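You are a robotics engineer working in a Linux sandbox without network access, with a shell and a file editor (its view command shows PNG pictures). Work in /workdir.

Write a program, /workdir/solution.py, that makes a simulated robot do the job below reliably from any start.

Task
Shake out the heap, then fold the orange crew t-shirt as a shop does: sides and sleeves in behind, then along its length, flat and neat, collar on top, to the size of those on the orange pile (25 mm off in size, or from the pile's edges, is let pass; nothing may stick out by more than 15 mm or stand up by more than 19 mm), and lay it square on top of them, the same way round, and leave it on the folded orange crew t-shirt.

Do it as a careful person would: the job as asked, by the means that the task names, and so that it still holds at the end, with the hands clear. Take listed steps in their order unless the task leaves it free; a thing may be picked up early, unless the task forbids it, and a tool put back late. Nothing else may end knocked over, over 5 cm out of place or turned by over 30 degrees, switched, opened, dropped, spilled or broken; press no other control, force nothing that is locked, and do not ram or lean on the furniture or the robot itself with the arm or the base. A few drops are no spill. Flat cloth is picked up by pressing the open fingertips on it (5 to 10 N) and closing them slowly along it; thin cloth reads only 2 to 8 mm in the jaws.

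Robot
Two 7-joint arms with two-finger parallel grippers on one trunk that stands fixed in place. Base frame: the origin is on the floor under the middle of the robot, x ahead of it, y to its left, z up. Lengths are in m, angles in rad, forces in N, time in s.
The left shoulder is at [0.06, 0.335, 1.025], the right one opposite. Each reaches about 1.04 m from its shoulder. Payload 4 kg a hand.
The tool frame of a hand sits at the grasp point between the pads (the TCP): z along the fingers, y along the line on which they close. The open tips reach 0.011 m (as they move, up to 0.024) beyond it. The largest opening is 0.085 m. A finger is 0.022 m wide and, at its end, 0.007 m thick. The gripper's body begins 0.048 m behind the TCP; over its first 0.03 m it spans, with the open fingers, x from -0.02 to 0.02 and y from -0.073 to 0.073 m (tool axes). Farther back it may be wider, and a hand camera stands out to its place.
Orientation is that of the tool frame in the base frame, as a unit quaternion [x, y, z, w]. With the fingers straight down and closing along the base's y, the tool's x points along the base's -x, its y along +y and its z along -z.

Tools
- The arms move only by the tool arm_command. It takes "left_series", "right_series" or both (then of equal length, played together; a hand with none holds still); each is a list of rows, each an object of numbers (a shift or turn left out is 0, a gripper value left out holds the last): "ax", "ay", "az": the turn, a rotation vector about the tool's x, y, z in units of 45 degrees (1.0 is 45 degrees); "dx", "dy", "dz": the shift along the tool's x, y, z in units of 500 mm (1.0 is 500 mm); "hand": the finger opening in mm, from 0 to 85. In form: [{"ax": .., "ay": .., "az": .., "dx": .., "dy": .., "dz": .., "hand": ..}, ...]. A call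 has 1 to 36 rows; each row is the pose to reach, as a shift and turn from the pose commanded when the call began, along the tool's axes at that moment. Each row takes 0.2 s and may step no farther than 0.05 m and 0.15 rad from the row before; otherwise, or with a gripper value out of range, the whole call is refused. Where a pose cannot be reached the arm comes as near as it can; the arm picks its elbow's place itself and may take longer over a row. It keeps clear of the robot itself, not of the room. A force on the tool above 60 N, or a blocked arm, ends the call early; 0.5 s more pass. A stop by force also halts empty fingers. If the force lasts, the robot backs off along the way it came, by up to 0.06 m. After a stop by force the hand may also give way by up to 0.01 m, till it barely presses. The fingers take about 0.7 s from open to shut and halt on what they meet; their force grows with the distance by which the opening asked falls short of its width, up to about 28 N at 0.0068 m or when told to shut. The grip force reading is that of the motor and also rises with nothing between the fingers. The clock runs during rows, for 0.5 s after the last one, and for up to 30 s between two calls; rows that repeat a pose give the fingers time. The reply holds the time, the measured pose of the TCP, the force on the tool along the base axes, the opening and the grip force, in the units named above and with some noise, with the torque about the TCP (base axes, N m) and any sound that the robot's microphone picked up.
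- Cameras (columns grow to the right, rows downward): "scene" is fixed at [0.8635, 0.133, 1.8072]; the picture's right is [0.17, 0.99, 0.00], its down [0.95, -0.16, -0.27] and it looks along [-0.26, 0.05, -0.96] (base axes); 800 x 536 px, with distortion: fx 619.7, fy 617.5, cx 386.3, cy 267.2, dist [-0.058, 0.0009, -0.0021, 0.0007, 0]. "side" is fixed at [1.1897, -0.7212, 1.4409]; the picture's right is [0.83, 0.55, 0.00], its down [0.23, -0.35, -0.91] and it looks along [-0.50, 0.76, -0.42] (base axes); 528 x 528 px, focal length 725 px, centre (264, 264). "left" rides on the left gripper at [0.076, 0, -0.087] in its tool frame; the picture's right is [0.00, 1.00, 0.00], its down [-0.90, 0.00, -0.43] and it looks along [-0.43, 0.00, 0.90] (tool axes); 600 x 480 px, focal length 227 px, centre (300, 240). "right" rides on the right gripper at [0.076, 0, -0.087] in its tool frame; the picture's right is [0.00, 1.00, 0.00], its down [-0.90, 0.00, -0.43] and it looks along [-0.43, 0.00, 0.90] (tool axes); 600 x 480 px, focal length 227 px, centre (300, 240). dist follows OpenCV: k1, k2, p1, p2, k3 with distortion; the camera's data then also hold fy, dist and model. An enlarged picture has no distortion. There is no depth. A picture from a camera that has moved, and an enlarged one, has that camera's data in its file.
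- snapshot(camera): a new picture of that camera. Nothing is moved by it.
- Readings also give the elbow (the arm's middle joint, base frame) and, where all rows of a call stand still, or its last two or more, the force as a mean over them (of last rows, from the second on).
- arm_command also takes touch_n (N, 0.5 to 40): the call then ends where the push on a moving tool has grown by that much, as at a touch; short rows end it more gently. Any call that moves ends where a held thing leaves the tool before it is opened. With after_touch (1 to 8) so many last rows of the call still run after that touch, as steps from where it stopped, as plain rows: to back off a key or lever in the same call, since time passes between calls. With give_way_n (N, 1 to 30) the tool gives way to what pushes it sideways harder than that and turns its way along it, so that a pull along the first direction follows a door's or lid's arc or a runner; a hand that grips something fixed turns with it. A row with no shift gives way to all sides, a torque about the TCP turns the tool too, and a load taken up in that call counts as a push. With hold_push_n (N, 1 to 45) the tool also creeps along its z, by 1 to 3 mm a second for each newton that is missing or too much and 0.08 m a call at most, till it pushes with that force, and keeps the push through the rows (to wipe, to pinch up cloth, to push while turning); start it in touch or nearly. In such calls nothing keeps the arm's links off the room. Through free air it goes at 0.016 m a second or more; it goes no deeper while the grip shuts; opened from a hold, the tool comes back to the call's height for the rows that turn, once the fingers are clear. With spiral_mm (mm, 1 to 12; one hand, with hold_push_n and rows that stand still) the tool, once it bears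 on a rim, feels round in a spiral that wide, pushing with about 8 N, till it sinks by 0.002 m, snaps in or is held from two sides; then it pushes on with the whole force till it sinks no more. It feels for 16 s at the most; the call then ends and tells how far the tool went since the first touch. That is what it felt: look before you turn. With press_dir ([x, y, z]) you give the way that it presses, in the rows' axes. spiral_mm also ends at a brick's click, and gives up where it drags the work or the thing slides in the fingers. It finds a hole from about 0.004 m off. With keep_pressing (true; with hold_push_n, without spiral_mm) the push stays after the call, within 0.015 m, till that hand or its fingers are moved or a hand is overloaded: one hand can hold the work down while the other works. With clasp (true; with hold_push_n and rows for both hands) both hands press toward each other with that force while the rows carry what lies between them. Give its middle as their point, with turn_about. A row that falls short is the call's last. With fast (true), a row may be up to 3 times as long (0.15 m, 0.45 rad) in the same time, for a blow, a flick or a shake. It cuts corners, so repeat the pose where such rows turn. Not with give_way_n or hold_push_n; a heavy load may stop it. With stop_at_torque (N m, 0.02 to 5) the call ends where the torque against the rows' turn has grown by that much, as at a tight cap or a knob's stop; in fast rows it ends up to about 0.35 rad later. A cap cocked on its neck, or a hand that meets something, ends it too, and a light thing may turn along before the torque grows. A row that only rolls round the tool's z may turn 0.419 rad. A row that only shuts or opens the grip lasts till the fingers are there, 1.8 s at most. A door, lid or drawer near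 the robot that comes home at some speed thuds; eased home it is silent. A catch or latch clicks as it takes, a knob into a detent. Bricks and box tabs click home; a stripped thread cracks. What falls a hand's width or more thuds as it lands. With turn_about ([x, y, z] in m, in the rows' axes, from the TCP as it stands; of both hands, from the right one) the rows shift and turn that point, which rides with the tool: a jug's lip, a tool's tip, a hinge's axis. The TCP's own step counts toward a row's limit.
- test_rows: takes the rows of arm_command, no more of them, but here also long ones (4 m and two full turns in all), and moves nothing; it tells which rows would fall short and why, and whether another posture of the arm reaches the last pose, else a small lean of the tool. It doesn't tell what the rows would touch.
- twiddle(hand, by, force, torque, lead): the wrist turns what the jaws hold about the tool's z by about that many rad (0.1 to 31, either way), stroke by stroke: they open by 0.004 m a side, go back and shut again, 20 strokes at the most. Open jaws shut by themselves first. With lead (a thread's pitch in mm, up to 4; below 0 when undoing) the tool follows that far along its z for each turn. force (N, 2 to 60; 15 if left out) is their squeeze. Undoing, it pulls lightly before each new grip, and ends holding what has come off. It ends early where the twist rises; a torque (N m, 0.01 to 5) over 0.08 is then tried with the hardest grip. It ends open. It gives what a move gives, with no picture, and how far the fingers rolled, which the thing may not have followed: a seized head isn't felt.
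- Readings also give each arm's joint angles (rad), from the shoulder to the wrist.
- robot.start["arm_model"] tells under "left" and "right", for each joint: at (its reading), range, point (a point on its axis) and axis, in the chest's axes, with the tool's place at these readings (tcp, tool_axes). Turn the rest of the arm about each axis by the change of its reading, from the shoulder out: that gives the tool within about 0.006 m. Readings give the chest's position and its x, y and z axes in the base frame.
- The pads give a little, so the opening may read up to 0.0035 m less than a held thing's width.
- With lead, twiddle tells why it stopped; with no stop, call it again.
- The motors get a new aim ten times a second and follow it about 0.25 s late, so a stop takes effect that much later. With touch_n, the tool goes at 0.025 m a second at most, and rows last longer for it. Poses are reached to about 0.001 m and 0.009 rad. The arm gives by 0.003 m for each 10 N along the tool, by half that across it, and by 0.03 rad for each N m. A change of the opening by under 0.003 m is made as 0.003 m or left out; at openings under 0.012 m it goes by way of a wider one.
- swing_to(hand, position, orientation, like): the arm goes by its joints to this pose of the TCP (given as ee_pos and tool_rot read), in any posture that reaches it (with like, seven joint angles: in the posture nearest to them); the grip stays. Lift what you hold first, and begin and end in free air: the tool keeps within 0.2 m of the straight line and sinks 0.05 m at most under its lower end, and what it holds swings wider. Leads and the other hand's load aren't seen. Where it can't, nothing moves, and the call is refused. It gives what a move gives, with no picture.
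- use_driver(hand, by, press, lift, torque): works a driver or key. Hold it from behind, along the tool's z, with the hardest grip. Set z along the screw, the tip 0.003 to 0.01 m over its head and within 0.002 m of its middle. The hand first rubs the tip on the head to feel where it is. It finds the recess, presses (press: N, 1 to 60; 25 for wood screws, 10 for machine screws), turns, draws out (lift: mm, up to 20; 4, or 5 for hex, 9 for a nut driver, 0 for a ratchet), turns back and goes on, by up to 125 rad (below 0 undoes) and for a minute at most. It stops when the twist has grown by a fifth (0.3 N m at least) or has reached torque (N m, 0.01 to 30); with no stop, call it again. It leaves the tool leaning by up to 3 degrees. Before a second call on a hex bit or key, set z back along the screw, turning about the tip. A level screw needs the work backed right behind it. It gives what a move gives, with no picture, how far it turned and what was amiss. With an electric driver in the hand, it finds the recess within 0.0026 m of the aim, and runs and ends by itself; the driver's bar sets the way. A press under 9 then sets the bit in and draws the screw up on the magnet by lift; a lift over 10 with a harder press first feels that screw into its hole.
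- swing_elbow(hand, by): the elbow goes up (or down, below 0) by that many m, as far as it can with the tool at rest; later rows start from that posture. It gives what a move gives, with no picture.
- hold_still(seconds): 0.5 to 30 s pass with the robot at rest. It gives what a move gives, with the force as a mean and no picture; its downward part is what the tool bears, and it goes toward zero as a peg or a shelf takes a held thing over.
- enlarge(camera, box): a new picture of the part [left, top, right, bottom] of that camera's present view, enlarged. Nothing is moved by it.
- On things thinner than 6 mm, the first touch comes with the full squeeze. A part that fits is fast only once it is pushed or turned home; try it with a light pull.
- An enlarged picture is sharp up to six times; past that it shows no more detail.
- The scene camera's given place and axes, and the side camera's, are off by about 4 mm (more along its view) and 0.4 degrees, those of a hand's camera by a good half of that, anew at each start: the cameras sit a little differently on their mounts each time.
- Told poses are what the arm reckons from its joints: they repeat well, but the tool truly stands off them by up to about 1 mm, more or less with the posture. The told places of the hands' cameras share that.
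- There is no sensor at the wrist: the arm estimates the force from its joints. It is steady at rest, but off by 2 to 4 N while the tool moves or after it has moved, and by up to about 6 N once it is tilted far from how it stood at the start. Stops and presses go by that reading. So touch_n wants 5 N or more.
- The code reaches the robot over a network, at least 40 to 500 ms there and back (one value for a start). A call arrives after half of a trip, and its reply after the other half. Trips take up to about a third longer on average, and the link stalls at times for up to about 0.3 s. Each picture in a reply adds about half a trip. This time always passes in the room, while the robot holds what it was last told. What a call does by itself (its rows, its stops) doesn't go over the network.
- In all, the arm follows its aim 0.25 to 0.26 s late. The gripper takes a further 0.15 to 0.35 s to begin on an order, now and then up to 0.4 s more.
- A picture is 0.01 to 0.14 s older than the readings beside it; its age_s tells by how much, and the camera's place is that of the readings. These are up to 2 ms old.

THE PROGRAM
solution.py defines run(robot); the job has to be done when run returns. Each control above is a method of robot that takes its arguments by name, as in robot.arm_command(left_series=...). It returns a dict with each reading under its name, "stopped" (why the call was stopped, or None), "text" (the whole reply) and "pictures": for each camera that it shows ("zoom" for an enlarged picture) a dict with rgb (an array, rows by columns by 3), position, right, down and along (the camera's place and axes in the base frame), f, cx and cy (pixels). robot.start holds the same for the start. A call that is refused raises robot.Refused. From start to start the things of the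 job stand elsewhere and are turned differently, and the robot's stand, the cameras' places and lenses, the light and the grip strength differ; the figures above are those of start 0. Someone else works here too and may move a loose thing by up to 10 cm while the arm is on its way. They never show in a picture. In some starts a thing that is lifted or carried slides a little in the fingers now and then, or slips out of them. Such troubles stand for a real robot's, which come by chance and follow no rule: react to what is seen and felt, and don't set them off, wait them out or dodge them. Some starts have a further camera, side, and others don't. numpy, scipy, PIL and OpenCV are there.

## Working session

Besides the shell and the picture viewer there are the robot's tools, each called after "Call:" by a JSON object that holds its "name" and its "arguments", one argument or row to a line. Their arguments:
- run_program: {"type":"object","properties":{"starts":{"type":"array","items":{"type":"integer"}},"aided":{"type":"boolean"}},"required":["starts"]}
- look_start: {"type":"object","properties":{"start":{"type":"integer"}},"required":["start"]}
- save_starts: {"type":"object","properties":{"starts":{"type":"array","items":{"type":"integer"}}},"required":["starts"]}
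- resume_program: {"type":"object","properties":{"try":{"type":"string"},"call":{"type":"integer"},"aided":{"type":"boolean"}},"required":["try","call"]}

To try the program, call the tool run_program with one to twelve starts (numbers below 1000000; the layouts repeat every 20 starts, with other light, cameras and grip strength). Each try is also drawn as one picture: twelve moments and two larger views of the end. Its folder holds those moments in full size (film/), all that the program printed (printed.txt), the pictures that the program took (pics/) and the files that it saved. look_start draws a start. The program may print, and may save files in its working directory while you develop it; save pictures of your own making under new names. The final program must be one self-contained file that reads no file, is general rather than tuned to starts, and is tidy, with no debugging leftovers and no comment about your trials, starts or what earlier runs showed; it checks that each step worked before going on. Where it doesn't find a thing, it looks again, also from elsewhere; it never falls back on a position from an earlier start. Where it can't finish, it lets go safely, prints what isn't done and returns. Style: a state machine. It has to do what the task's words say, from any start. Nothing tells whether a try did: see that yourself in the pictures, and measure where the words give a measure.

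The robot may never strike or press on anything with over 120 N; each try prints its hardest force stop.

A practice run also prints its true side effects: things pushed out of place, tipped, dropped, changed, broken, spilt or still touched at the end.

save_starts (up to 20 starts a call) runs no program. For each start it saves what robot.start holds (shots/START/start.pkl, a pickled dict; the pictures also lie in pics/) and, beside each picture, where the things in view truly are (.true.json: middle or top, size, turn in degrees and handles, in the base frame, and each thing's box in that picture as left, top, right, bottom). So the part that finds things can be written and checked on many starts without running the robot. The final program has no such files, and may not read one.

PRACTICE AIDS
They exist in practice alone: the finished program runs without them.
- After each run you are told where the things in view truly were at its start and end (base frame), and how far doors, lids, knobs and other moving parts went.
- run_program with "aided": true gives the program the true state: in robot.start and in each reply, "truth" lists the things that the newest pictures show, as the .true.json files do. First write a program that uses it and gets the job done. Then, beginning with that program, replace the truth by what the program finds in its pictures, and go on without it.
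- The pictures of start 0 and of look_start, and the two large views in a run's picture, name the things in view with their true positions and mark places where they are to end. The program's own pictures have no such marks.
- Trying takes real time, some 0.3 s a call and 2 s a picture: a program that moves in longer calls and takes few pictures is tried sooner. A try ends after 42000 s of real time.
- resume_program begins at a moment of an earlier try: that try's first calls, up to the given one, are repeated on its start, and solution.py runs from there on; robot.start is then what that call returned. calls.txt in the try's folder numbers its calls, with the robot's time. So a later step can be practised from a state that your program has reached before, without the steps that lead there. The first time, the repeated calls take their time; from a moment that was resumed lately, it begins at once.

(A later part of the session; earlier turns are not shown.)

Call:
{"name": "run_program", "arguments": {
  "starts": [2000,2024,2056,2067,2088,2113,2129,2154,2175,2182,2210,2237],
  "aided": true
}}

```text
start 2000: the program ran to its end; ended at 304 s after 132 calls; force stops 0; side effects: none; picture: runs/011_start2000/film.png
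truly, at the start (base frame, m): orange pile top [0.72, 0.431, 0.785], turned -76.0 degrees; orange crew t-shirt middle [0.644, 0.025, 0.781], its own corners (two of the hem, then the upper outer ends) [[0.549, 0.012, 0.749], [0.652, 0.047, 0.741], [0.558, -0.082, 0.748], [0.569, 0.089, 0.741]], the middle of its top edge [0.75, -0.01, 0.744], 12% lying open; folded orange crew t-shirt middle [0.718, 0.436, 0.778], turned -75.0 degrees; folded orange crew t-shirt middle [0.723, 0.432, 0.758], turned -78.0 degrees; shirt board middle [0.72, 0.431, 0.744], turned -76.0 degrees
truly, at the end (base frame, m): orange pile top [0.72, 0.431, 0.785], turned -76.0 degrees; orange crew t-shirt middle [0.692, 0.421, 0.802], its own corners (two of the hem, then the upper outer ends) [[0.77, 0.567, 0.801], [0.817, 0.333, 0.802], [0.808, 0.391, 0.789], [0.751, 0.558, 0.806]], the middle of its top edge [0.882, 0.462, 0.79], 32% lying open; folded orange crew t-shirt middle [0.718, 0.436, 0.778], turned -75.0 degrees; folded orange crew t-shirt middle [0.723, 0.432, 0.758], turned -78.0 degrees
The shirt lies folded on the pile.

start 2024: the program ran to its end; ended at 282 s after 136 calls; force stops 0; side effects: none; picture: runs/011_start2024/film.png
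truly, at the start (base frame, m): orange pile top [0.713, 0.45, 0.785], turned -86.0 degrees; orange crew t-shirt middle [0.656, -0.005, 0.781], its own corners (two of the hem, then the upper outer ends) [[0.751, 0.007, 0.749], [0.648, -0.027, 0.741], [0.742, 0.102, 0.748], [0.731, -0.07, 0.741]], the middle of its top edge [0.55, 0.029, 0.744], 12% lying open; folded orange crew t-shirt middle [0.712, 0.456, 0.778], turned -85.0 degrees; folded orange crew t-shirt middle [0.717, 0.453, 0.758], turned -88.0 degrees
truly, at the end (base frame, m): orange pile top [0.712, 0.45, 0.785], turned -86.0 degrees; orange crew t-shirt middle [0.694, 0.446, 0.801], its own corners (two of the hem, then the upper outer ends) [[0.792, 0.591, 0.797], [0.801, 0.348, 0.792], [0.816, 0.371, 0.792], [0.764, 0.532, 0.791]], the middle of its top edge [0.895, 0.462, 0.79], 34% lying open; folded orange crew t-shirt middle [0.712, 0.456, 0.778], turned -85.0 degrees; folded orange crew t-shirt middle [0.717, 0.453, 0.758], turned -88.0 degrees; shirt board middle [0.712, 0.45, 0.744], turned -86.0 degrees
The shirt lies folded on the pile.

start 2056: the program ran to its end; ended at 238 s after 131 calls; force stops 0; side effects: none; picture: runs/011_start2056/film.png
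truly, at the start (base frame, m): orange pile top [0.707, 0.412, 0.785], turned -78.0 degrees; orange crew t-shirt middle [0.644, 0.025, 0.781], its own corners (two of the hem, then the upper outer ends) [[0.549, 0.012, 0.749], [0.652, 0.047, 0.741], [0.558, -0.082, 0.748], [0.569, 0.089, 0.741]], the middle of its top edge [0.75, -0.01, 0.744], 12% lying open; folded orange crew t-shirt middle [0.706, 0.417, 0.778], turned -76.0 degrees; folded orange crew t-shirt middle [0.71, 0.414, 0.758], turned -79.0 degrees; shirt board middle [0.707, 0.412, 0.744], turned -78.0 degrees
truly, at the end (base frame, m): orange pile top [0.707, 0.412, 0.785], turned -77.0 degrees; orange crew t-shirt middle [0.688, 0.412, 0.8], its own corners (two of the hem, then the upper outer ends) [[0.756, 0.544, 0.793], [0.808, 0.329, 0.797], [0.828, 0.302, 0.791], [0.768, 0.523, 0.794]], the middle of its top edge [0.884, 0.477, 0.79], 34% lying open; folded orange crew t-shirt middle [0.706, 0.417, 0.778], turned -76.0 degrees; folded orange crew t-shirt middle [0.71, 0.414, 0.758], turned -79.0 degrees
The shirt lies folded on the pile.

start 2067: the program ran to its end; ended at 258 s after 132 calls; force stops 0; side effects: none; picture: runs/011_start2067/film.png
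truly, at the start (base frame, m): orange pile top [0.708, 0.422, 0.785], turned -83.0 degrees; orange crew t-shirt middle [0.644, 0.025, 0.781], its own corners (two of the hem, then the upper outer ends) [[0.549, 0.012, 0.749], [0.652, 0.047, 0.741], [0.558, -0.082, 0.748], [0.569, 0.089, 0.741]], the middle of its top edge [0.75, -0.01, 0.744], 12% lying open; folded orange crew t-shirt middle [0.707, 0.428, 0.778], turned -82.0 degrees; folded orange crew t-shirt middle [0.712, 0.429, 0.758], turned -84.0 degrees
truly, at the end (base frame, m): orange pile top [0.708, 0.422, 0.785], turned -83.0 degrees; orange crew t-shirt middle [0.676, 0.415, 0.8], its own corners (two of the hem, then the upper outer ends) [[0.783, 0.528, 0.794], [0.805, 0.254, 0.759], [0.775, 0.367, 0.798], [0.766, 0.499, 0.8]], the middle of its top edge [0.861, 0.452, 0.79], 32% lying open; folded orange crew t-shirt middle [0.707, 0.428, 0.778], turned -82.0 degrees; folded orange crew t-shirt middle [0.712, 0.429, 0.758], turned -84.0 degrees
The shirt lies folded on the pile.

start 2088: the program ran to its end; ended at 232 s after 132 calls; force stops 0; side effects: none; picture: runs/011_start2088/film.png
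truly, at the start (base frame, m): orange pile top [0.673, 0.426, 0.785], turned -75.0 degrees; orange crew t-shirt middle [0.644, 0.025, 0.781], its own corners (two of the hem, then the upper outer ends) [[0.549, 0.012, 0.749], [0.652, 0.047, 0.741], [0.558, -0.082, 0.748], [0.569, 0.089, 0.741]], the middle of its top edge [0.75, -0.009, 0.744], 12% lying open; folded orange crew t-shirt middle [0.671, 0.432, 0.778], turned -74.0 degrees; folded orange crew t-shirt middle [0.675, 0.426, 0.758], turned -77.0 degrees; shirt board middle [0.673, 0.426, 0.744], turned -75.0 degrees
truly, at the end (base frame, m): orange pile top [0.673, 0.426, 0.785], turned -75.0 degrees; orange crew t-shirt middle [0.648, 0.417, 0.802], its own corners (two of the hem, then the upper outer ends) [[0.74, 0.534, 0.801], [0.788, 0.343, 0.797], [0.768, 0.367, 0.792], [0.725, 0.51, 0.794]], the middle of its top edge [0.833, 0.473, 0.79], 32% lying open; folded orange crew t-shirt middle [0.671, 0.432, 0.778], turned -74.0 degrees; folded orange crew t-shirt middle [0.675, 0.426, 0.758], turned -77.0 degrees
The shirt lies folded on the pile.

start 2113: the program ran to its end; ended at 223 s after 132 calls; force stops 0; side effects: none; picture: runs/011_start2113/film.png
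truly, at the start (base frame, m): orange pile top [0.696, 0.407, 0.785], turned -79.0 degrees; orange crew t-shirt middle [0.644, 0.025, 0.781], its own corners (two of the hem, then the upper outer ends) [[0.549, 0.012, 0.749], [0.652, 0.047, 0.741], [0.558, -0.082, 0.748], [0.569, 0.089, 0.741]], the middle of its top edge [0.75, -0.01, 0.744], 12% lying open; folded orange crew t-shirt middle [0.695, 0.412, 0.778], turned -78.0 degrees; folded orange crew t-shirt middle [0.7, 0.411, 0.758], turned -80.0 degrees; shirt board middle [0.696, 0.407, 0.744], turned -79.0 degrees
truly, at the end (base frame, m): orange pile top [0.696, 0.407, 0.785], turned -79.0 degrees; orange crew t-shirt middle [0.682, 0.406, 0.8], its own corners (two of the hem, then the upper outer ends) [[0.756, 0.539, 0.792], [0.805, 0.308, 0.79], [0.806, 0.338, 0.792], [0.766, 0.521, 0.789]], the middle of its top edge [0.88, 0.449, 0.79], 33% lying open; folded orange crew t-shirt middle [0.695, 0.412, 0.778], turned -78.0 degrees; folded orange crew t-shirt middle [0.7, 0.411, 0.758], turned -80.0 degrees
The shirt lies folded on the pile.

start 2129: the program ran to its end; ended at 254 s after 132 calls; force stops 0; side effects: none; picture: runs/011_start2129/film.png
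truly, at the start (base frame, m): orange pile top [0.708, 0.452, 0.785], turned -107.0 degrees; orange crew t-shirt middle [0.644, 0.025, 0.781], its own corners (two of the hem, then the upper outer ends) [[0.549, 0.012, 0.749], [0.652, 0.047, 0.741], [0.558, -0.082, 0.748], [0.569, 0.089, 0.741]], the middle of its top edge [0.75, -0.009, 0.744], 12% lying open; folded orange crew t-shirt middle [0.71, 0.458, 0.778], turned -105.0 degrees; folded orange crew t-shirt middle [0.711, 0.456, 0.758], turned -108.0 degrees; shirt board middle [0.708, 0.452, 0.744], turned -107.0 degrees
truly, at the end (base frame, m): orange pile top [0.708, 0.453, 0.785], turned -107.0 degrees; orange crew t-shirt middle [0.69, 0.459, 0.799], its own corners (two of the hem, then the upper outer ends) [[0.824, 0.534, 0.798], [0.768, 0.342, 0.801], [0.777, 0.36, 0.795], [0.815, 0.495, 0.793]], the middle of its top edge [0.879, 0.409, 0.79], 32% lying open; folded orange crew t-shirt middle [0.709, 0.458, 0.778], turned -105.0 degrees; folded orange crew t-shirt middle [0.71, 0.456, 0.758], turned -108.0 degrees; shirt board middle [0.708, 0.452, 0.744], turned -107.0 degrees
The shirt lies folded on the pile.

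start 2154: the program ran to its end; ended at 230 s after 132 calls; force stops 0; side effects: none; picture: runs/011_start2154/film.png
truly, at the start (base frame, m): orange pile top [0.715, 0.419, 0.785], turned -102.0 degrees; orange crew t-shirt middle [0.644, 0.025, 0.781], its own corners (two of the hem, then the upper outer ends) [[0.549, 0.012, 0.749], [0.652, 0.047, 0.741], [0.558, -0.082, 0.748], [0.569, 0.089, 0.741]], the middle of its top edge [0.75, -0.009, 0.744], 12% lying open; folded orange crew t-shirt middle [0.716, 0.425, 0.778], turned -101.0 degrees; folded orange crew t-shirt middle [0.718, 0.418, 0.758], turned -104.0 degrees; shirt board middle [0.715, 0.419, 0.744], turned -102.0 degrees
truly, at the end (base frame, m): orange pile top [0.715, 0.419, 0.785], turned -102.0 degrees; orange crew t-shirt middle [0.7, 0.427, 0.8], its own corners (two of the hem, then the upper outer ends) [[0.808, 0.541, 0.796], [0.76, 0.281, 0.793], [0.805, 0.347, 0.792], [0.824, 0.473, 0.789]], the middle of its top edge [0.904, 0.388, 0.787], 35% lying open; folded orange crew t-shirt middle [0.716, 0.425, 0.778], turned -101.0 degrees; folded orange crew t-shirt middle [0.718, 0.418, 0.758], turned -104.0 degrees
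The shirt lies folded on the pile.

start 2175: the program ran to its end; ended at 233 s after 132 calls; force stops 0; side effects: none; picture: runs/011_start2175/film.png
truly, at the start (base frame, m): orange pile top [0.671, 0.441, 0.785], turned -111.0 degrees; orange crew t-shirt middle [0.656, -0.005, 0.781], its own corners (two of the hem, then the upper outer ends) [[0.751, 0.007, 0.749], [0.648, -0.027, 0.741], [0.742, 0.102, 0.748], [0.731, -0.07, 0.741]], the middle of its top edge [0.55, 0.029, 0.744], 12% lying open; folded orange crew t-shirt middle [0.673, 0.446, 0.778], turned -110.0 degrees; folded orange crew t-shirt middle [0.672, 0.447, 0.758], turned -112.0 degrees; shirt board middle [0.671, 0.441, 0.744], turned -111.0 degrees
truly, at the end (base frame, m): orange pile top [0.671, 0.441, 0.785], turned -111.0 degrees; orange crew t-shirt middle [0.65, 0.454, 0.798], its own corners (two of the hem, then the upper outer ends) [[0.806, 0.533, 0.796], [0.651, 0.239, 0.753], [0.725, 0.339, 0.795], [0.774, 0.497, 0.795]], the middle of its top edge [0.843, 0.409, 0.79], 35% lying open; folded orange crew t-shirt middle [0.673, 0.446, 0.778], turned -110.0 degrees; folded orange crew t-shirt middle [0.672, 0.447, 0.758], turned -112.0 degrees
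The shirt lies folded on the pile.

start 2182: the program ran to its end; ended at 282 s after 132 calls; force stops 0; side effects: none; picture: runs/011_start2182/film.png
truly, at the start (base frame, m): orange pile top [0.708, 0.397, 0.785], turned -81.0 degrees; orange crew t-shirt middle [0.644, 0.025, 0.781], its own corners (two of the hem, then the upper outer ends) [[0.549, 0.012, 0.749], [0.652, 0.047, 0.741], [0.558, -0.082, 0.748], [0.569, 0.089, 0.741]], the middle of its top edge [0.75, -0.01, 0.744], 12% lying open; folded orange crew t-shirt middle [0.707, 0.403, 0.778], turned -80.0 degrees; folded orange crew t-shirt middle [0.712, 0.404, 0.758], turned -82.0 degrees; shirt board middle [0.708, 0.397, 0.744], turned -81.0 degrees
truly, at the end (base frame, m): orange pile top [0.708, 0.397, 0.785], turned -81.0 degrees; orange crew t-shirt middle [0.687, 0.395, 0.801], its own corners (two of the hem, then the upper outer ends) [[0.795, 0.507, 0.798], [0.805, 0.346, 0.805], [0.779, 0.342, 0.796], [0.728, 0.486, 0.798]], the middle of its top edge [0.86, 0.435, 0.79], 32% lying open; folded orange crew t-shirt middle [0.707, 0.403, 0.778], turned -80.0 degrees; folded orange crew t-shirt middle [0.712, 0.404, 0.758], turned -82.0 degrees
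The shirt lies folded on the pile.

start 2210: the program ran to its end; ended at 228 s after 133 calls; force stops 0; side effects: none; picture: runs/011_start2210/film.png
truly, at the start (base frame, m): orange pile top [0.639, 0.456, 0.785], turned -90.0 degrees; orange crew t-shirt middle [0.656, -0.005, 0.781], its own corners (two of the hem, then the upper outer ends) [[0.751, 0.007, 0.749], [0.648, -0.027, 0.741], [0.742, 0.102, 0.748], [0.731, -0.07, 0.741]], the middle of its top edge [0.55, 0.029, 0.744], 12% lying open; folded orange crew t-shirt middle [0.638, 0.462, 0.778], turned -89.0 degrees; folded orange crew t-shirt middle [0.645, 0.455, 0.758], turned -91.0 degrees; shirt board middle [0.639, 0.456, 0.744], turned -90.0 degrees
truly, at the end (base frame, m): orange pile top [0.639, 0.456, 0.785], turned -90.0 degrees; orange crew t-shirt middle [0.615, 0.46, 0.801], its own corners (two of the hem, then the upper outer ends) [[0.722, 0.544, 0.796], [0.713, 0.399, 0.815], [0.686, 0.419, 0.798], [0.661, 0.509, 0.793]], the middle of its top edge [0.793, 0.466, 0.79], 31% lying open; folded orange crew t-shirt middle [0.638, 0.462, 0.778], turned -89.0 degrees; folded orange crew t-shirt middle [0.645, 0.455, 0.758], turned -91.0 degrees; shirt board middle [0.639, 0.456, 0.744], turned -90.0 degrees
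The shirt lies folded on the pile.

start 2237: the program ran to its end; ended at 273 s after 133 calls; force stops 0; side effects: none; picture: runs/011_start2237/film.png
truly, at the start (base frame, m): orange pile top [0.648, 0.423, 0.785], turned -83.0 degrees; orange crew t-shirt middle [0.644, 0.025, 0.781], its own corners (two of the hem, then the upper outer ends) [[0.549, 0.012, 0.749], [0.652, 0.047, 0.741], [0.558, -0.082, 0.748], [0.569, 0.089, 0.741]], the middle of its top edge [0.75, -0.01, 0.744], 12% lying open; folded orange crew t-shirt middle [0.647, 0.429, 0.778], turned -82.0 degrees; folded orange crew t-shirt middle [0.652, 0.43, 0.758], turned -84.0 degrees; shirt board middle [0.648, 0.423, 0.744], turned -83.0 degrees
truly, at the end (base frame, m): orange pile top [0.648, 0.423, 0.785], turned -83.0 degrees; orange crew t-shirt middle [0.62, 0.419, 0.803], its own corners (two of the hem, then the upper outer ends) [[0.699, 0.512, 0.808], [0.729, 0.383, 0.811], [0.685, 0.398, 0.801], [0.645, 0.486, 0.793]], the middle of its top edge [0.796, 0.426, 0.79], 31% lying open; folded orange crew t-shirt middle [0.647, 0.429, 0.778], turned -82.0 degrees; folded orange crew t-shirt middle [0.652, 0.43, 0.758], turned -84.0 degrees; shirt board middle [0.648, 0.423, 0.744], turned -83.0 degrees
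The shirt lies folded on the pile.
```

```bash
cd /workdir; for d in runs/011_*; do echo "== $d $(grep VAR $d/log.txt)"; grep -E 'TROUBLE|after side|packet|FINAL' $d/log.txt | cut -c1-420 | sed 's/.name.: .orange crew t-shirt., //' ; grep -E '^#' $d/log.txt | tail -1 | cut -c1-70; done; cat dev/hmap.py dev/pk.py dev/tv.py
```

```text
== runs/011_start2000 VAR 0 ('B', 0.4, 0.022, 0.025, 0.01)
   after side left widths [0.4, 0.43, 0.414, 0.394, 0.394, 0.396, 0.398, 0.398]
   after side right widths [0.286, 0.284, 0.288, 0.296, 0.298, 0.296, 0.298, 0.3]
   packet [0.361, -0.122] -1.9 0.342 0.304
   FINAL {'centre': [0.692, 0.421, 0.802], 'corners': [[0.907, 0.33, 0.807], [0.817, 0.602, 0.789], [0.503, 0.509, 0.822], [0.573, 0.238, 0.813]], 'top_z': 0.828, 'own_corners': [[0.77, 0.567, 0.801], [0.817, 0.333, 0.802], [0.808, 0.391, 0.789], [0.751, 0.558, 0.806]], 'lies_open': 0.32, 'neck': [0.882, 0.462, 0.79]} {'name': 'orange pile', 'top': [0.72, 0.431, 0.785], 'size': [0.3, 0.
#129 inspect/inspect/over_pile[2] t 301.2 wall 10613 L [0.654, 0.381, 
== runs/011_start2024 VAR 4 ('B', 0.22, 0.022, 0.03, 0.01)
   after side left widths [0.404, 0.42, 0.408, 0.38, 0.384, 0.386, 0.388, 0.388]
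   after side right widths [0.282, 0.28, 0.286, 0.292, 0.294, 0.298, 0.302, 0.304]
   packet [0.361, -0.088] 3.2 0.348 0.305
   FINAL {'centre': [0.694, 0.446, 0.801], 'corners': [[0.891, 0.313, 0.795], [0.855, 0.619, 0.805], [0.519, 0.575, 0.808], [0.538, 0.298, 0.808]], 'top_z': 0.829, 'own_corners': [[0.792, 0.591, 0.797], [0.801, 0.348, 0.792], [0.816, 0.371, 0.792], [0.764, 0.532, 0.791]], 'lies_open': 0.34, 'neck': [0.895, 0.462, 0.79]} {'name': 'orange pile', 'top': [0.712, 0.45, 0.785], 'size': [0.3, 
#133 inspect/inspect/over_pile[2] t 280.4 wall 10206 L [0.649, 0.401, 
== runs/011_start2056 VAR 16 ('B', 0.4, 0.014, 0.03, 0.01)
   after side left widths [0.407, 0.428, 0.392, 0.381, 0.385, 0.392, 0.394, 0.397]
   after side right widths [0.296, 0.308, 0.3, 0.308, 0.308, 0.31, 0.31, 0.306]
   packet [0.36, -0.158] 2.3 0.381 0.314
   FINAL {'centre': [0.688, 0.412, 0.8], 'corners': [[0.901, 0.329, 0.794], [0.824, 0.608, 0.773], [0.494, 0.516, 0.814], [0.564, 0.231, 0.801]], 'top_z': 0.822, 'own_corners': [[0.756, 0.544, 0.793], [0.808, 0.329, 0.797], [0.828, 0.302, 0.791], [0.768, 0.523, 0.794]], 'lies_open': 0.34, 'neck': [0.884, 0.477, 0.79]} {'name': 'orange pile', 'top': [0.707, 0.412, 0.785], 'size': [0.3, 0
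#128 inspect/inspect/over_pile[2] t 237.5 wall 9579 L [0.645, 0.364, 1
== runs/011_start2067 VAR 7 ('B', 0.4, 0.006, 0.03, 0.01)
   after side left widths [0.362, 0.422, 0.398, 0.376, 0.38, 0.382, 0.384, 0.384]
   after side right widths [0.27, 0.272, 0.274, 0.286, 0.288, 0.29, 0.29, 0.288]
   packet [0.355, -0.135] 2.1 0.35 0.302
   FINAL {'centre': [0.676, 0.415, 0.8], 'corners': [[0.872, 0.305, 0.795], [0.817, 0.586, 0.788], [0.507, 0.536, 0.804], [0.539, 0.254, 0.807]], 'top_z': 0.824, 'own_corners': [[0.783, 0.528, 0.794], [0.805, 0.254, 0.759], [0.775, 0.367, 0.798], [0.766, 0.499, 0.8]], 'lies_open': 0.32, 'neck': [0.861, 0.452, 0.79]} {'name': 'orange pile', 'top': [0.708, 0.422, 0.785], 'size': [0.3, 0.3
#129 inspect/inspect/over_pile[2] t 256.8 wall 9954 L [0.646, 0.372, 1
== runs/011_start2088 VAR 8 ('B', 0.22, 0.014, 0.045, 0.01)
   after side left widths [0.39, 0.426, 0.404, 0.384, 0.384, 0.384, 0.382, 0.38]
   after side right widths [0.282, 0.286, 0.288, 0.298, 0.298, 0.296, 0.296, 0.3]
   packet [0.357, -0.138] 3.5 0.345 0.307
   FINAL {'centre': [0.648, 0.417, 0.802], 'corners': [[0.857, 0.326, 0.793], [0.77, 0.606, 0.79], [0.457, 0.513, 0.802], [0.533, 0.237, 0.803]], 'top_z': 0.826, 'own_corners': [[0.74, 0.534, 0.801], [0.788, 0.343, 0.797], [0.768, 0.367, 0.792], [0.725, 0.51, 0.794]], 'lies_open': 0.32, 'neck': [0.833, 0.473, 0.79]} {'name': 'orange pile', 'top': [0.673, 0.426, 0.785], 'size': [0.3, 0.3
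#129 inspect/inspect/over_pile[2] t 230.7 wall 9071 L [0.608, 0.373, 1
== runs/011_start2113 VAR 13 ('B', 0.4, 0.022, 0.045, 0.01)
   after side left widths [0.382, 0.422, 0.43, 0.384, 0.384, 0.382, 0.382, 0.384]
   after side right widths [0.276, 0.286, 0.286, 0.296, 0.296, 0.296, 0.292, 0.288]
   packet [0.367, -0.139] 0.9 0.352 0.3
   FINAL {'centre': [0.682, 0.406, 0.8], 'corners': [[0.892, 0.311, 0.792], [0.814, 0.592, 0.796], [0.494, 0.517, 0.804], [0.555, 0.234, 0.801]], 'top_z': 0.826, 'own_corners': [[0.756, 0.539, 0.792], [0.805, 0.308, 0.79], [0.806, 0.338, 0.792], [0.766, 0.521, 0.789]], 'lies_open': 0.33, 'neck': [0.88, 0.449, 0.79]} {'name': 'orange pile', 'top': [0.696, 0.407, 0.785], 'size': [0.3, 0.3
#129 inspect/inspect/over_pile[2] t 222.3 wall 8918 L [0.635, 0.36, 1.
== runs/011_start2129 VAR 9 ('B', 0.4, 0.014, 0.04, 0.02)
   after side left widths [0.4, 0.422, 0.408, 0.382, 0.384, 0.386, 0.392, 0.4]
   after side right widths [0.282, 0.284, 0.286, 0.292, 0.294, 0.294, 0.292, 0.296]
   packet [0.362, -0.071] 1.1 0.355 0.302
   FINAL {'centre': [0.69, 0.459, 0.799], 'corners': [[0.893, 0.574, 0.78], [0.571, 0.636, 0.805], [0.499, 0.357, 0.809], [0.843, 0.282, 0.802]], 'top_z': 0.824, 'own_corners': [[0.824, 0.534, 0.798], [0.768, 0.342, 0.801], [0.777, 0.36, 0.795], [0.815, 0.495, 0.793]], 'lies_open': 0.32, 'neck': [0.879, 0.409, 0.79]} {'name': 'orange pile', 'top': [0.708, 0.453, 0.785], 'size': [0.3, 0.
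#129 inspect/inspect/over_pile[2] t 252.9 wall 9648 L [0.644, 0.405, 1
== runs/011_start2154 VAR 14 ('B', 0.22, 0.022, 0.03, -0.035)
   after side left widths [0.408, 0.436, 0.404, 0.388, 0.392, 0.392, 0.396, 0.402]
   after side right widths [0.294, 0.292, 0.292, 0.3, 0.3, 0.3, 0.298, 0.306]
   packet [0.369, -0.079] 0.6 0.359 0.312
   FINAL {'centre': [0.7, 0.427, 0.8], 'corners': [[0.906, 0.54, 0.789], [0.576, 0.608, 0.805], [0.512, 0.312, 0.801], [0.857, 0.239, 0.787]], 'top_z': 0.824, 'own_corners': [[0.808, 0.541, 0.796], [0.76, 0.281, 0.793], [0.805, 0.347, 0.792], [0.824, 0.473, 0.789]], 'lies_open': 0.35, 'neck': [0.904, 0.388, 0.787]} {'name': 'orange pile', 'top': [0.715, 0.419, 0.785], 'size': [0.3, 0.37
#129 inspect/inspect/over_pile[2] t 229.2 wall 9172 L [0.656, 0.37, 1.
== runs/011_start2175 VAR 15 ('B', 0.4, 0.006, 0.02, 0.06)
   after side left widths [0.378, 0.408, 0.384, 0.372, 0.376, 0.38, 0.382, 0.39]
   after side right widths [0.266, 0.274, 0.282, 0.292, 0.296, 0.298, 0.3, 0.304]
   packet [0.366, -0.085] 0.9 0.347 0.306
   FINAL {'centre': [0.65, 0.454, 0.798], 'corners': [[0.856, 0.553, 0.786], [0.539, 0.64, 0.804], [0.439, 0.375, 0.813], [0.773, 0.263, 0.808]], 'top_z': 0.821, 'own_corners': [[0.806, 0.533, 0.796], [0.651, 0.239, 0.753], [0.725, 0.339, 0.795], [0.774, 0.497, 0.795]], 'lies_open': 0.35, 'neck': [0.843, 0.409, 0.79]} {'name': 'orange pile', 'top': [0.671, 0.441, 0.785], 'size': [0.3, 0
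#129 inspect/inspect/over_pile[2] t 232.7 wall 9102 L [0.608, 0.395, 1
== runs/011_start2182 VAR 2 ('A', 1.0, 0.014, 0.03, 0.01)
   after side left widths [0.388, 0.42, 0.396, 0.378, 0.382, 0.388, 0.396, 0.402]
   after side right widths [0.28, 0.284, 0.29, 0.298, 0.3, 0.306, 0.308, 0.312]
   packet [0.547, -0.146] 2.7 0.372 0.309
   FINAL {'centre': [0.687, 0.395, 0.801], 'corners': [[0.878, 0.269, 0.795], [0.804, 0.584, 0.799], [0.5, 0.507, 0.808], [0.565, 0.215, 0.798]], 'top_z': 0.827, 'own_corners': [[0.795, 0.507, 0.798], [0.805, 0.346, 0.805], [0.779, 0.342, 0.796], [0.728, 0.486, 0.798]], 'lies_open': 0.32, 'neck': [0.86, 0.435, 0.79]} {'name': 'orange pile', 'top': [0.708, 0.397, 0.785], 'size': [0.3, 0.
#129 inspect/inspect/over_pile[2] t 280.2 wall 10285 L [0.646, 0.352, 
== runs/011_start2210 VAR 10 ('A', 0.35, 0.014, 0.03, 0.02)
   after side left widths [0.388, 0.422, 0.408, 0.384, 0.386, 0.388, 0.394, 0.39]
   after side right widths [0.27, 0.268, 0.27, 0.28, 0.282, 0.286, 0.292, 0.29]
   packet [0.727, -0.069] 3.2 0.361 0.295
   FINAL {'centre': [0.615, 0.46, 0.801], 'corners': [[0.783, 0.299, 0.804], [0.763, 0.622, 0.796], [0.458, 0.595, 0.795], [0.468, 0.309, 0.797]], 'top_z': 0.825, 'own_corners': [[0.722, 0.544, 0.796], [0.713, 0.399, 0.815], [0.686, 0.419, 0.798], [0.661, 0.509, 0.793]], 'lies_open': 0.31, 'neck': [0.793, 0.466, 0.79]} {'name': 'orange pile', 'top': [0.639, 0.456, 0.785], 'size': [0.3, 
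#130 inspect/inspect/over_pile[2] t 228.0 wall 9649 L [0.578, 0.411, 1
== runs/011_start2237 VAR 17 ('A', 0.35, 0.022, 0.045, 0.01)
   after side left widths [0.402, 0.438, 0.414, 0.392, 0.396, 0.396, 0.396, 0.394]
   after side right widths [0.29, 0.29, 0.296, 0.302, 0.306, 0.306, 0.308, 0.308]
   packet [0.73, -0.104] 1.0 0.358 0.308
   FINAL {'centre': [0.62, 0.419, 0.803], 'corners': [[0.798, 0.286, 0.793], [0.746, 0.585, 0.798], [0.451, 0.546, 0.802], [0.485, 0.248, 0.802]], 'top_z': 0.835, 'own_corners': [[0.699, 0.512, 0.808], [0.729, 0.383, 0.811], [0.685, 0.398, 0.801], [0.645, 0.486, 0.793]], 'lies_open': 0.31, 'neck': [0.796, 0.426, 0.79]} {'name': 'orange pile', 'top': [0.648, 0.423, 0.785], 'size': [0.3, 
#130 inspect/inspect/over_pile[2] t 270.8 wall 10162 L [0.585, 0.374, 
"""height map from a zoom pair by plane sweep"""
import sys,glob,re,cv2,numpy as np
sys.path.insert(0,'/workdir/dev'); from cam import *; from pk import index
def sweep(ps,c,z0,half=(0.24,0.21),res=0.001,zs=None,win=4):
    xs=np.arange(c[0]+half[0],c[0]-half[0],-res); ys=np.arange(c[1]+half[1],c[1]-half[1],-res); X,Y=np.meshgrid(xs,ys,indexing='ij')
    zs=np.arange(z0-0.012,z0+0.075,0.001) if zs is None else zs
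    G=[]
    for p in ps:
        g=p['rgb'].astype(np.float32); g=g[...,1]+g[...,2]*0.7+g[...,0]*0.3; g=cv2.GaussianBlur(g,(0,0),0.8)-cv2.GaussianBlur(g,(0,0),5); G.append(g)
    S=[]; bl=lambda a:cv2.GaussianBlur(a,(0,0),win)
    for z in zs:
        P=np.stack([X,Y,np.full_like(X,z)],-1); a,b=[cv2.remap(g,*project(p,P).astype(np.float32).transpose(2,0,1).copy(),cv2.INTER_LINEAR) for p,g in zip(ps,G)]
        S.append(bl(bl(a*b)/np.sqrt(bl(a*a)*bl(b*b)+1e-3)))
    S=np.array(S); H=zs[S.argmax(0)]; C=S.max(0)
    P=np.stack([X,Y,H],-1); rgb=cv2.remap(ps[0]['rgb'],*project(ps[0],P).astype(np.float32).transpose(2,0,1).copy(),cv2.INTER_LINEAR)
    return H,C,rgb
def show(H,C,rgb,z0,label,span=0.05):
    v=np.clip((H-z0)/span,0,1); im=cv2.applyColorMap((v*255).astype(np.uint8),cv2.COLORMAP_TURBO); im[C<0.25]=0
    for r in range(40,im.shape[0]-20,40):
        for c in range(40,im.shape[1]-20,42):
            if C[r,c]>0.25: cv2.putText(im,'%d'%round((H[r,c]-z0)*1000),(c-9,r+4),0,0.4,(0,0,0),1)
    o=np.vstack([rgb[...,::-1],im]).copy(); cv2.putText(o,label,(3,14),0,0.5,(0,255,255),1); return o
if __name__=='__main__':
    out,pat,k=sys.argv[1],sys.argv[2],int(sys.argv[3]); ims=[]
    for d in [x for g in sys.argv[4].split(',') for x in sorted(glob.glob(g))]:
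        m=[x[0] for x in index(d) if re.search(pat,x[1])][2*k:2*k+2]
        if len(m)<2: continue
        ps=[load(f) for f in m]; c=(ps[0]['position']+ps[1]['position'])/2; z0=0.786 if c[1]>0.25 else 0.74
        ims.append(show(*sweep(ps,c,z0),z0,d.split('start')[-1]))
    cv2.imwrite(out,np.hstack([i[:960,:420] for i in ims]))
"""pk.py out cols width RUNGLOB pattern[:index] ... : pictures by log pattern"""
import sys,glob,re,cv2,numpy as np
def index(d):
    fs=sorted(glob.glob(d+'/pics/*.png')); fs=[f for f in fs if '/000_' not in f]
    calls=[l.rstrip('\n') for l in open(d+'/log.txt') if re.match(r'#\d+|   (snapshot|enlarge)',l)]
    out=[]; i=0
    for l in calls:
        if l.startswith('#'): continue
        cam='zoom' if 'enlarge' in l else l.split()[1]
        while i<len(fs) and not fs[i].endswith(cam+'.png'): i+=1
        if i<len(fs): out.append((fs[i],l.strip())); i+=1
    return out
def tile(f,label,w,crop=None):
    im=cv2.imread(f) if f else np.zeros((4,5,3),np.uint8); h=int(w*0.85); s=min(w/im.shape[1],h/im.shape[0]); im=cv2.resize(im,None,fx=s,fy=s,interpolation=cv2.INTER_AREA if s<1 else cv2.INTER_CUBIC)
    t=np.zeros((h,w,3),np.uint8); t[:im.shape[0],:im.shape[1]]=im[:h,:w]; cv2.putText(t,label,(3,14),0,0.45,(0,0,0),3); cv2.putText(t,label,(3,14),0,0.45,(0,255,255),1); return t
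if __name__=='__main__':
    out,cols,w=sys.argv[1],int(sys.argv[2]),int(sys.argv[3]); ims=[]
    for d in [x for g in sys.argv[4].split(',') for x in sorted(glob.glob(g))]:
        I=index(d)
        for p in sys.argv[5:]:
            p,_,k=p.partition('@'); m=[x for x in I if re.search(p,x[1])]
            sel=m if k=='*' else [m[int(k or 0)]] if len(m)>int(k or 0)>=-len(m) else [(None,'')]
            ims+=[tile(f,d.split('start')[-1]+' '+(f or '').split('/')[-1][:-4],w) for f,l in sel]
    ims+=[np.zeros_like(ims[0])]*(-len(ims)%cols)
    cv2.imwrite(out,np.vstack([np.hstack(ims[i:i+cols]) for i in range(0,len(ims),cols)]))
"""tv.py out cols RUNGLOB x0,x1,y0,y1,res z pattern@idx ... : rectified top views with a grid"""
import sys,glob,re,cv2,numpy as np
sys.path.insert(0,'/workdir/dev'); from cam import *; from pk import index
out,cols=sys.argv[1],int(sys.argv[2]); x0,x1,y0,y1,res=map(float,sys.argv[4].split(',')); z=float(sys.argv[5]); ims=[]
for d in [x for g in sys.argv[3].split(',') for x in sorted(glob.glob(g))]:
    I=index(d)
    for p in sys.argv[6:]:
        p,_,k=p.partition('@'); m=[x for x in I if re.search(p,x[1])]
        for f,_ in (m if k=='*' else [m[int(k or 0)]] if len(m)>int(k or 0)>=-len(m) else [(None,'')]):
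            if f is None: ims.append(None); continue
            im=top(load(f),z,x0,x1,y0,y1,res)[...,::-1].copy()
            for x in np.arange(0,1.5,0.1):
                for y in np.arange(-1,1,0.1): cv2.drawMarker(im,(int(round((y1-y)/res)),int(round((x1-x)/res))),(0,0,0),0,5)
            cv2.putText(im,d.split('start')[-1]+' '+f.split('/')[-1][:-4],(3,14),0,0.45,(0,255,255),1); ims.append(im)
Z=np.zeros_like(next(i for i in ims if i is not None)); ims=[Z if i is None else i for i in ims]; ims+=[Z]*(-len(ims)%cols)
cv2.imwrite(out,np.vstack([np.hstack(ims[i:i+cols]) for i in range(0,len(ims),cols)]))
```

```bash
cd /workdir && python3 dev/pk.py view/a.png 4 480 'runs/011_*' 'enlarge.*inspect@0' && python3 dev/pk.py view/b.png 4 480 'runs/011_*' 'side.*inspect@0'; grep -c 'snapshot side' runs/011_*/log.txt
```

```text
runs/011_start2000/log.txt:7
runs/011_start2024/log.txt:7
runs/011_start2056/log.txt:7
runs/011_start2067/log.txt:7
runs/011_start2088/log.txt:7
runs/011_start2113/log.txt:7
runs/011_start2129/log.txt:7
runs/011_start2154/log.txt:7
runs/011_start2175/log.txt:7
runs/011_start2182/log.txt:7
runs/011_start2210/log.txt:7
runs/011_start2237/log.txt:7
```

View /workdir/view/a.png

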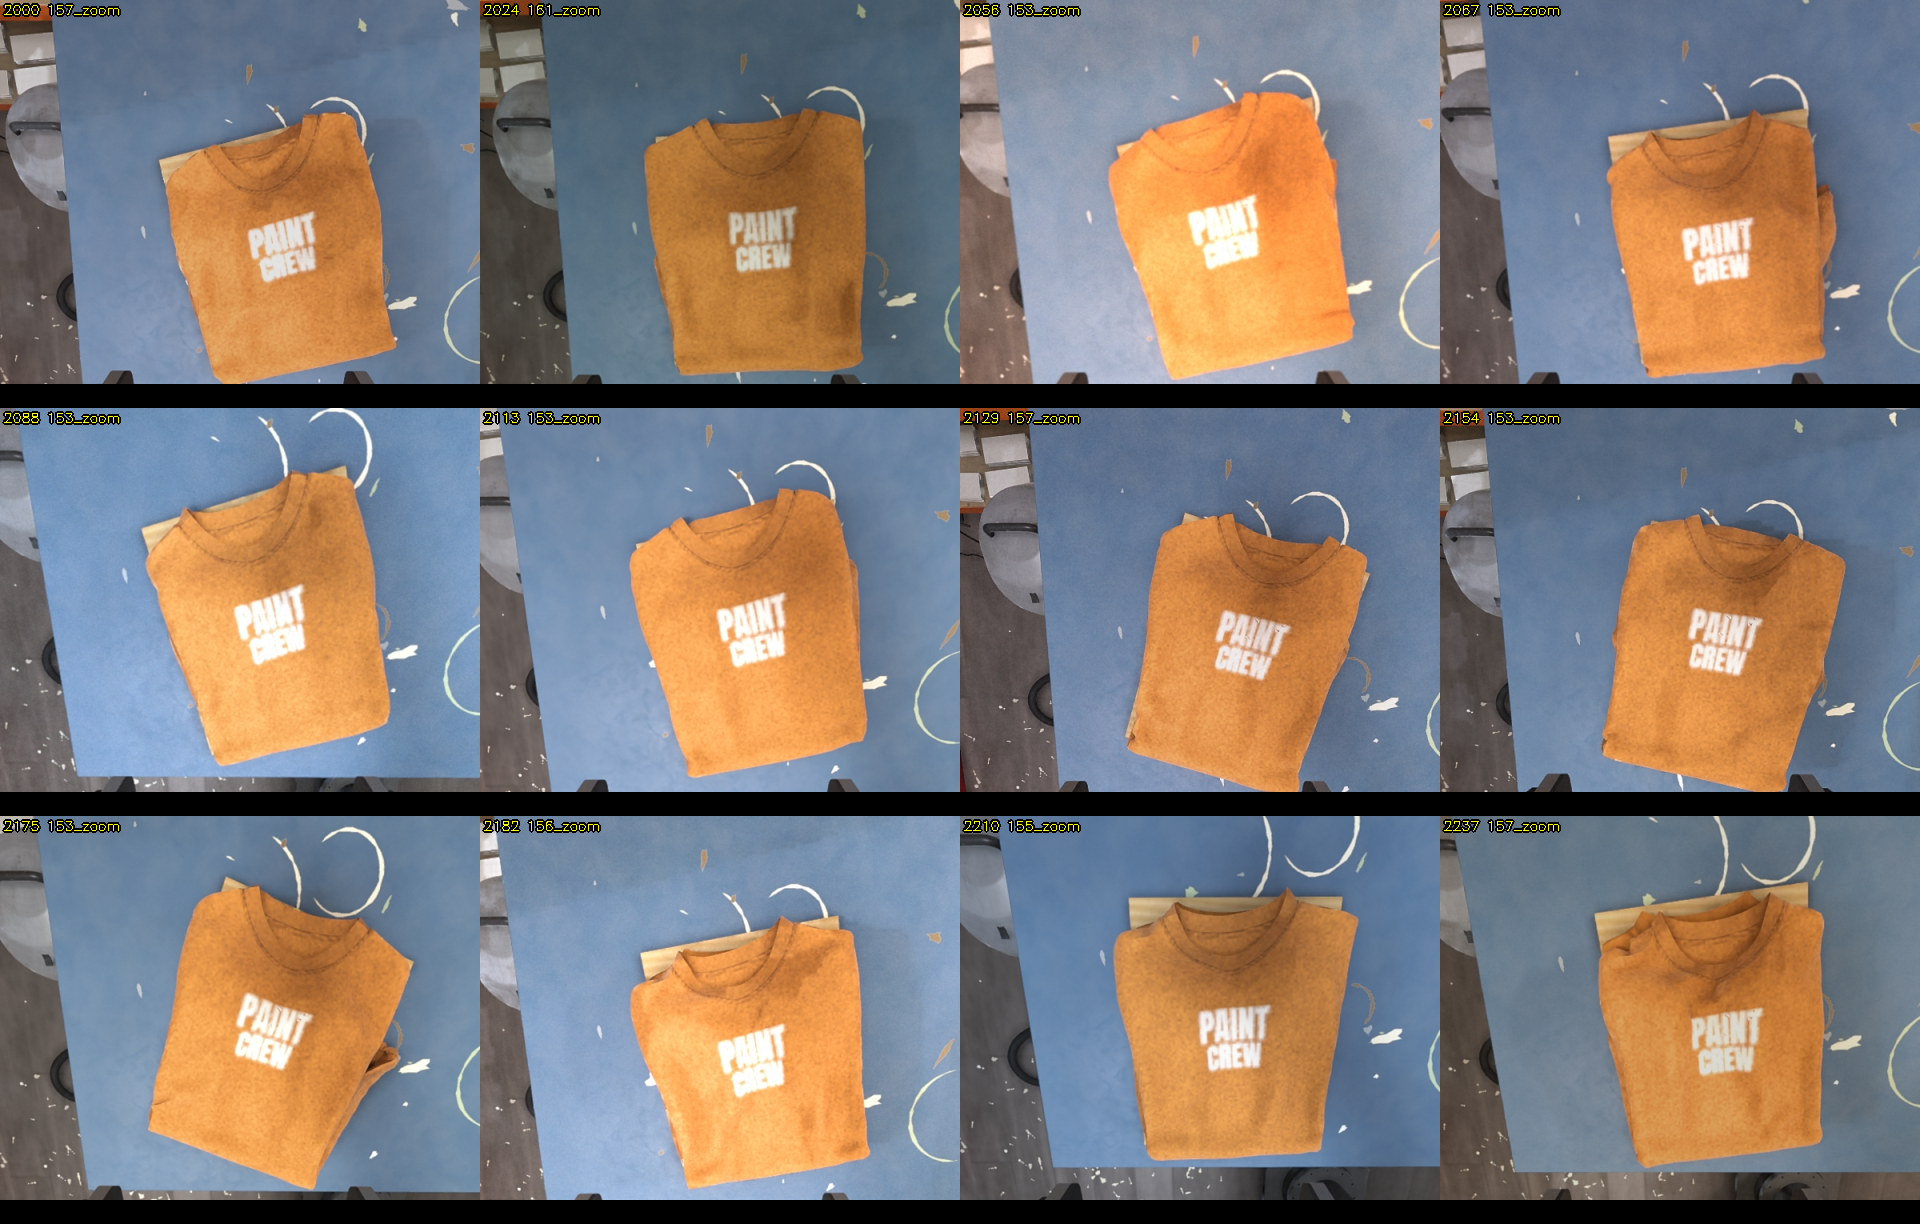

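```bash
cd /workdir && python3 dev/hmap.py view/h1.png 'enlarge.*inspect' 0 runs/011_start2000,runs/011_start2024,runs/011_start2056,runs/011_start2088,runs/011_start2113 && python3 dev/pk.py view/b.png 7 280 'runs/011_start2067,runs/011_start2175,runs/011_start2113,runs/011_start2056' 'side@*'
```

```text
(no output)
```

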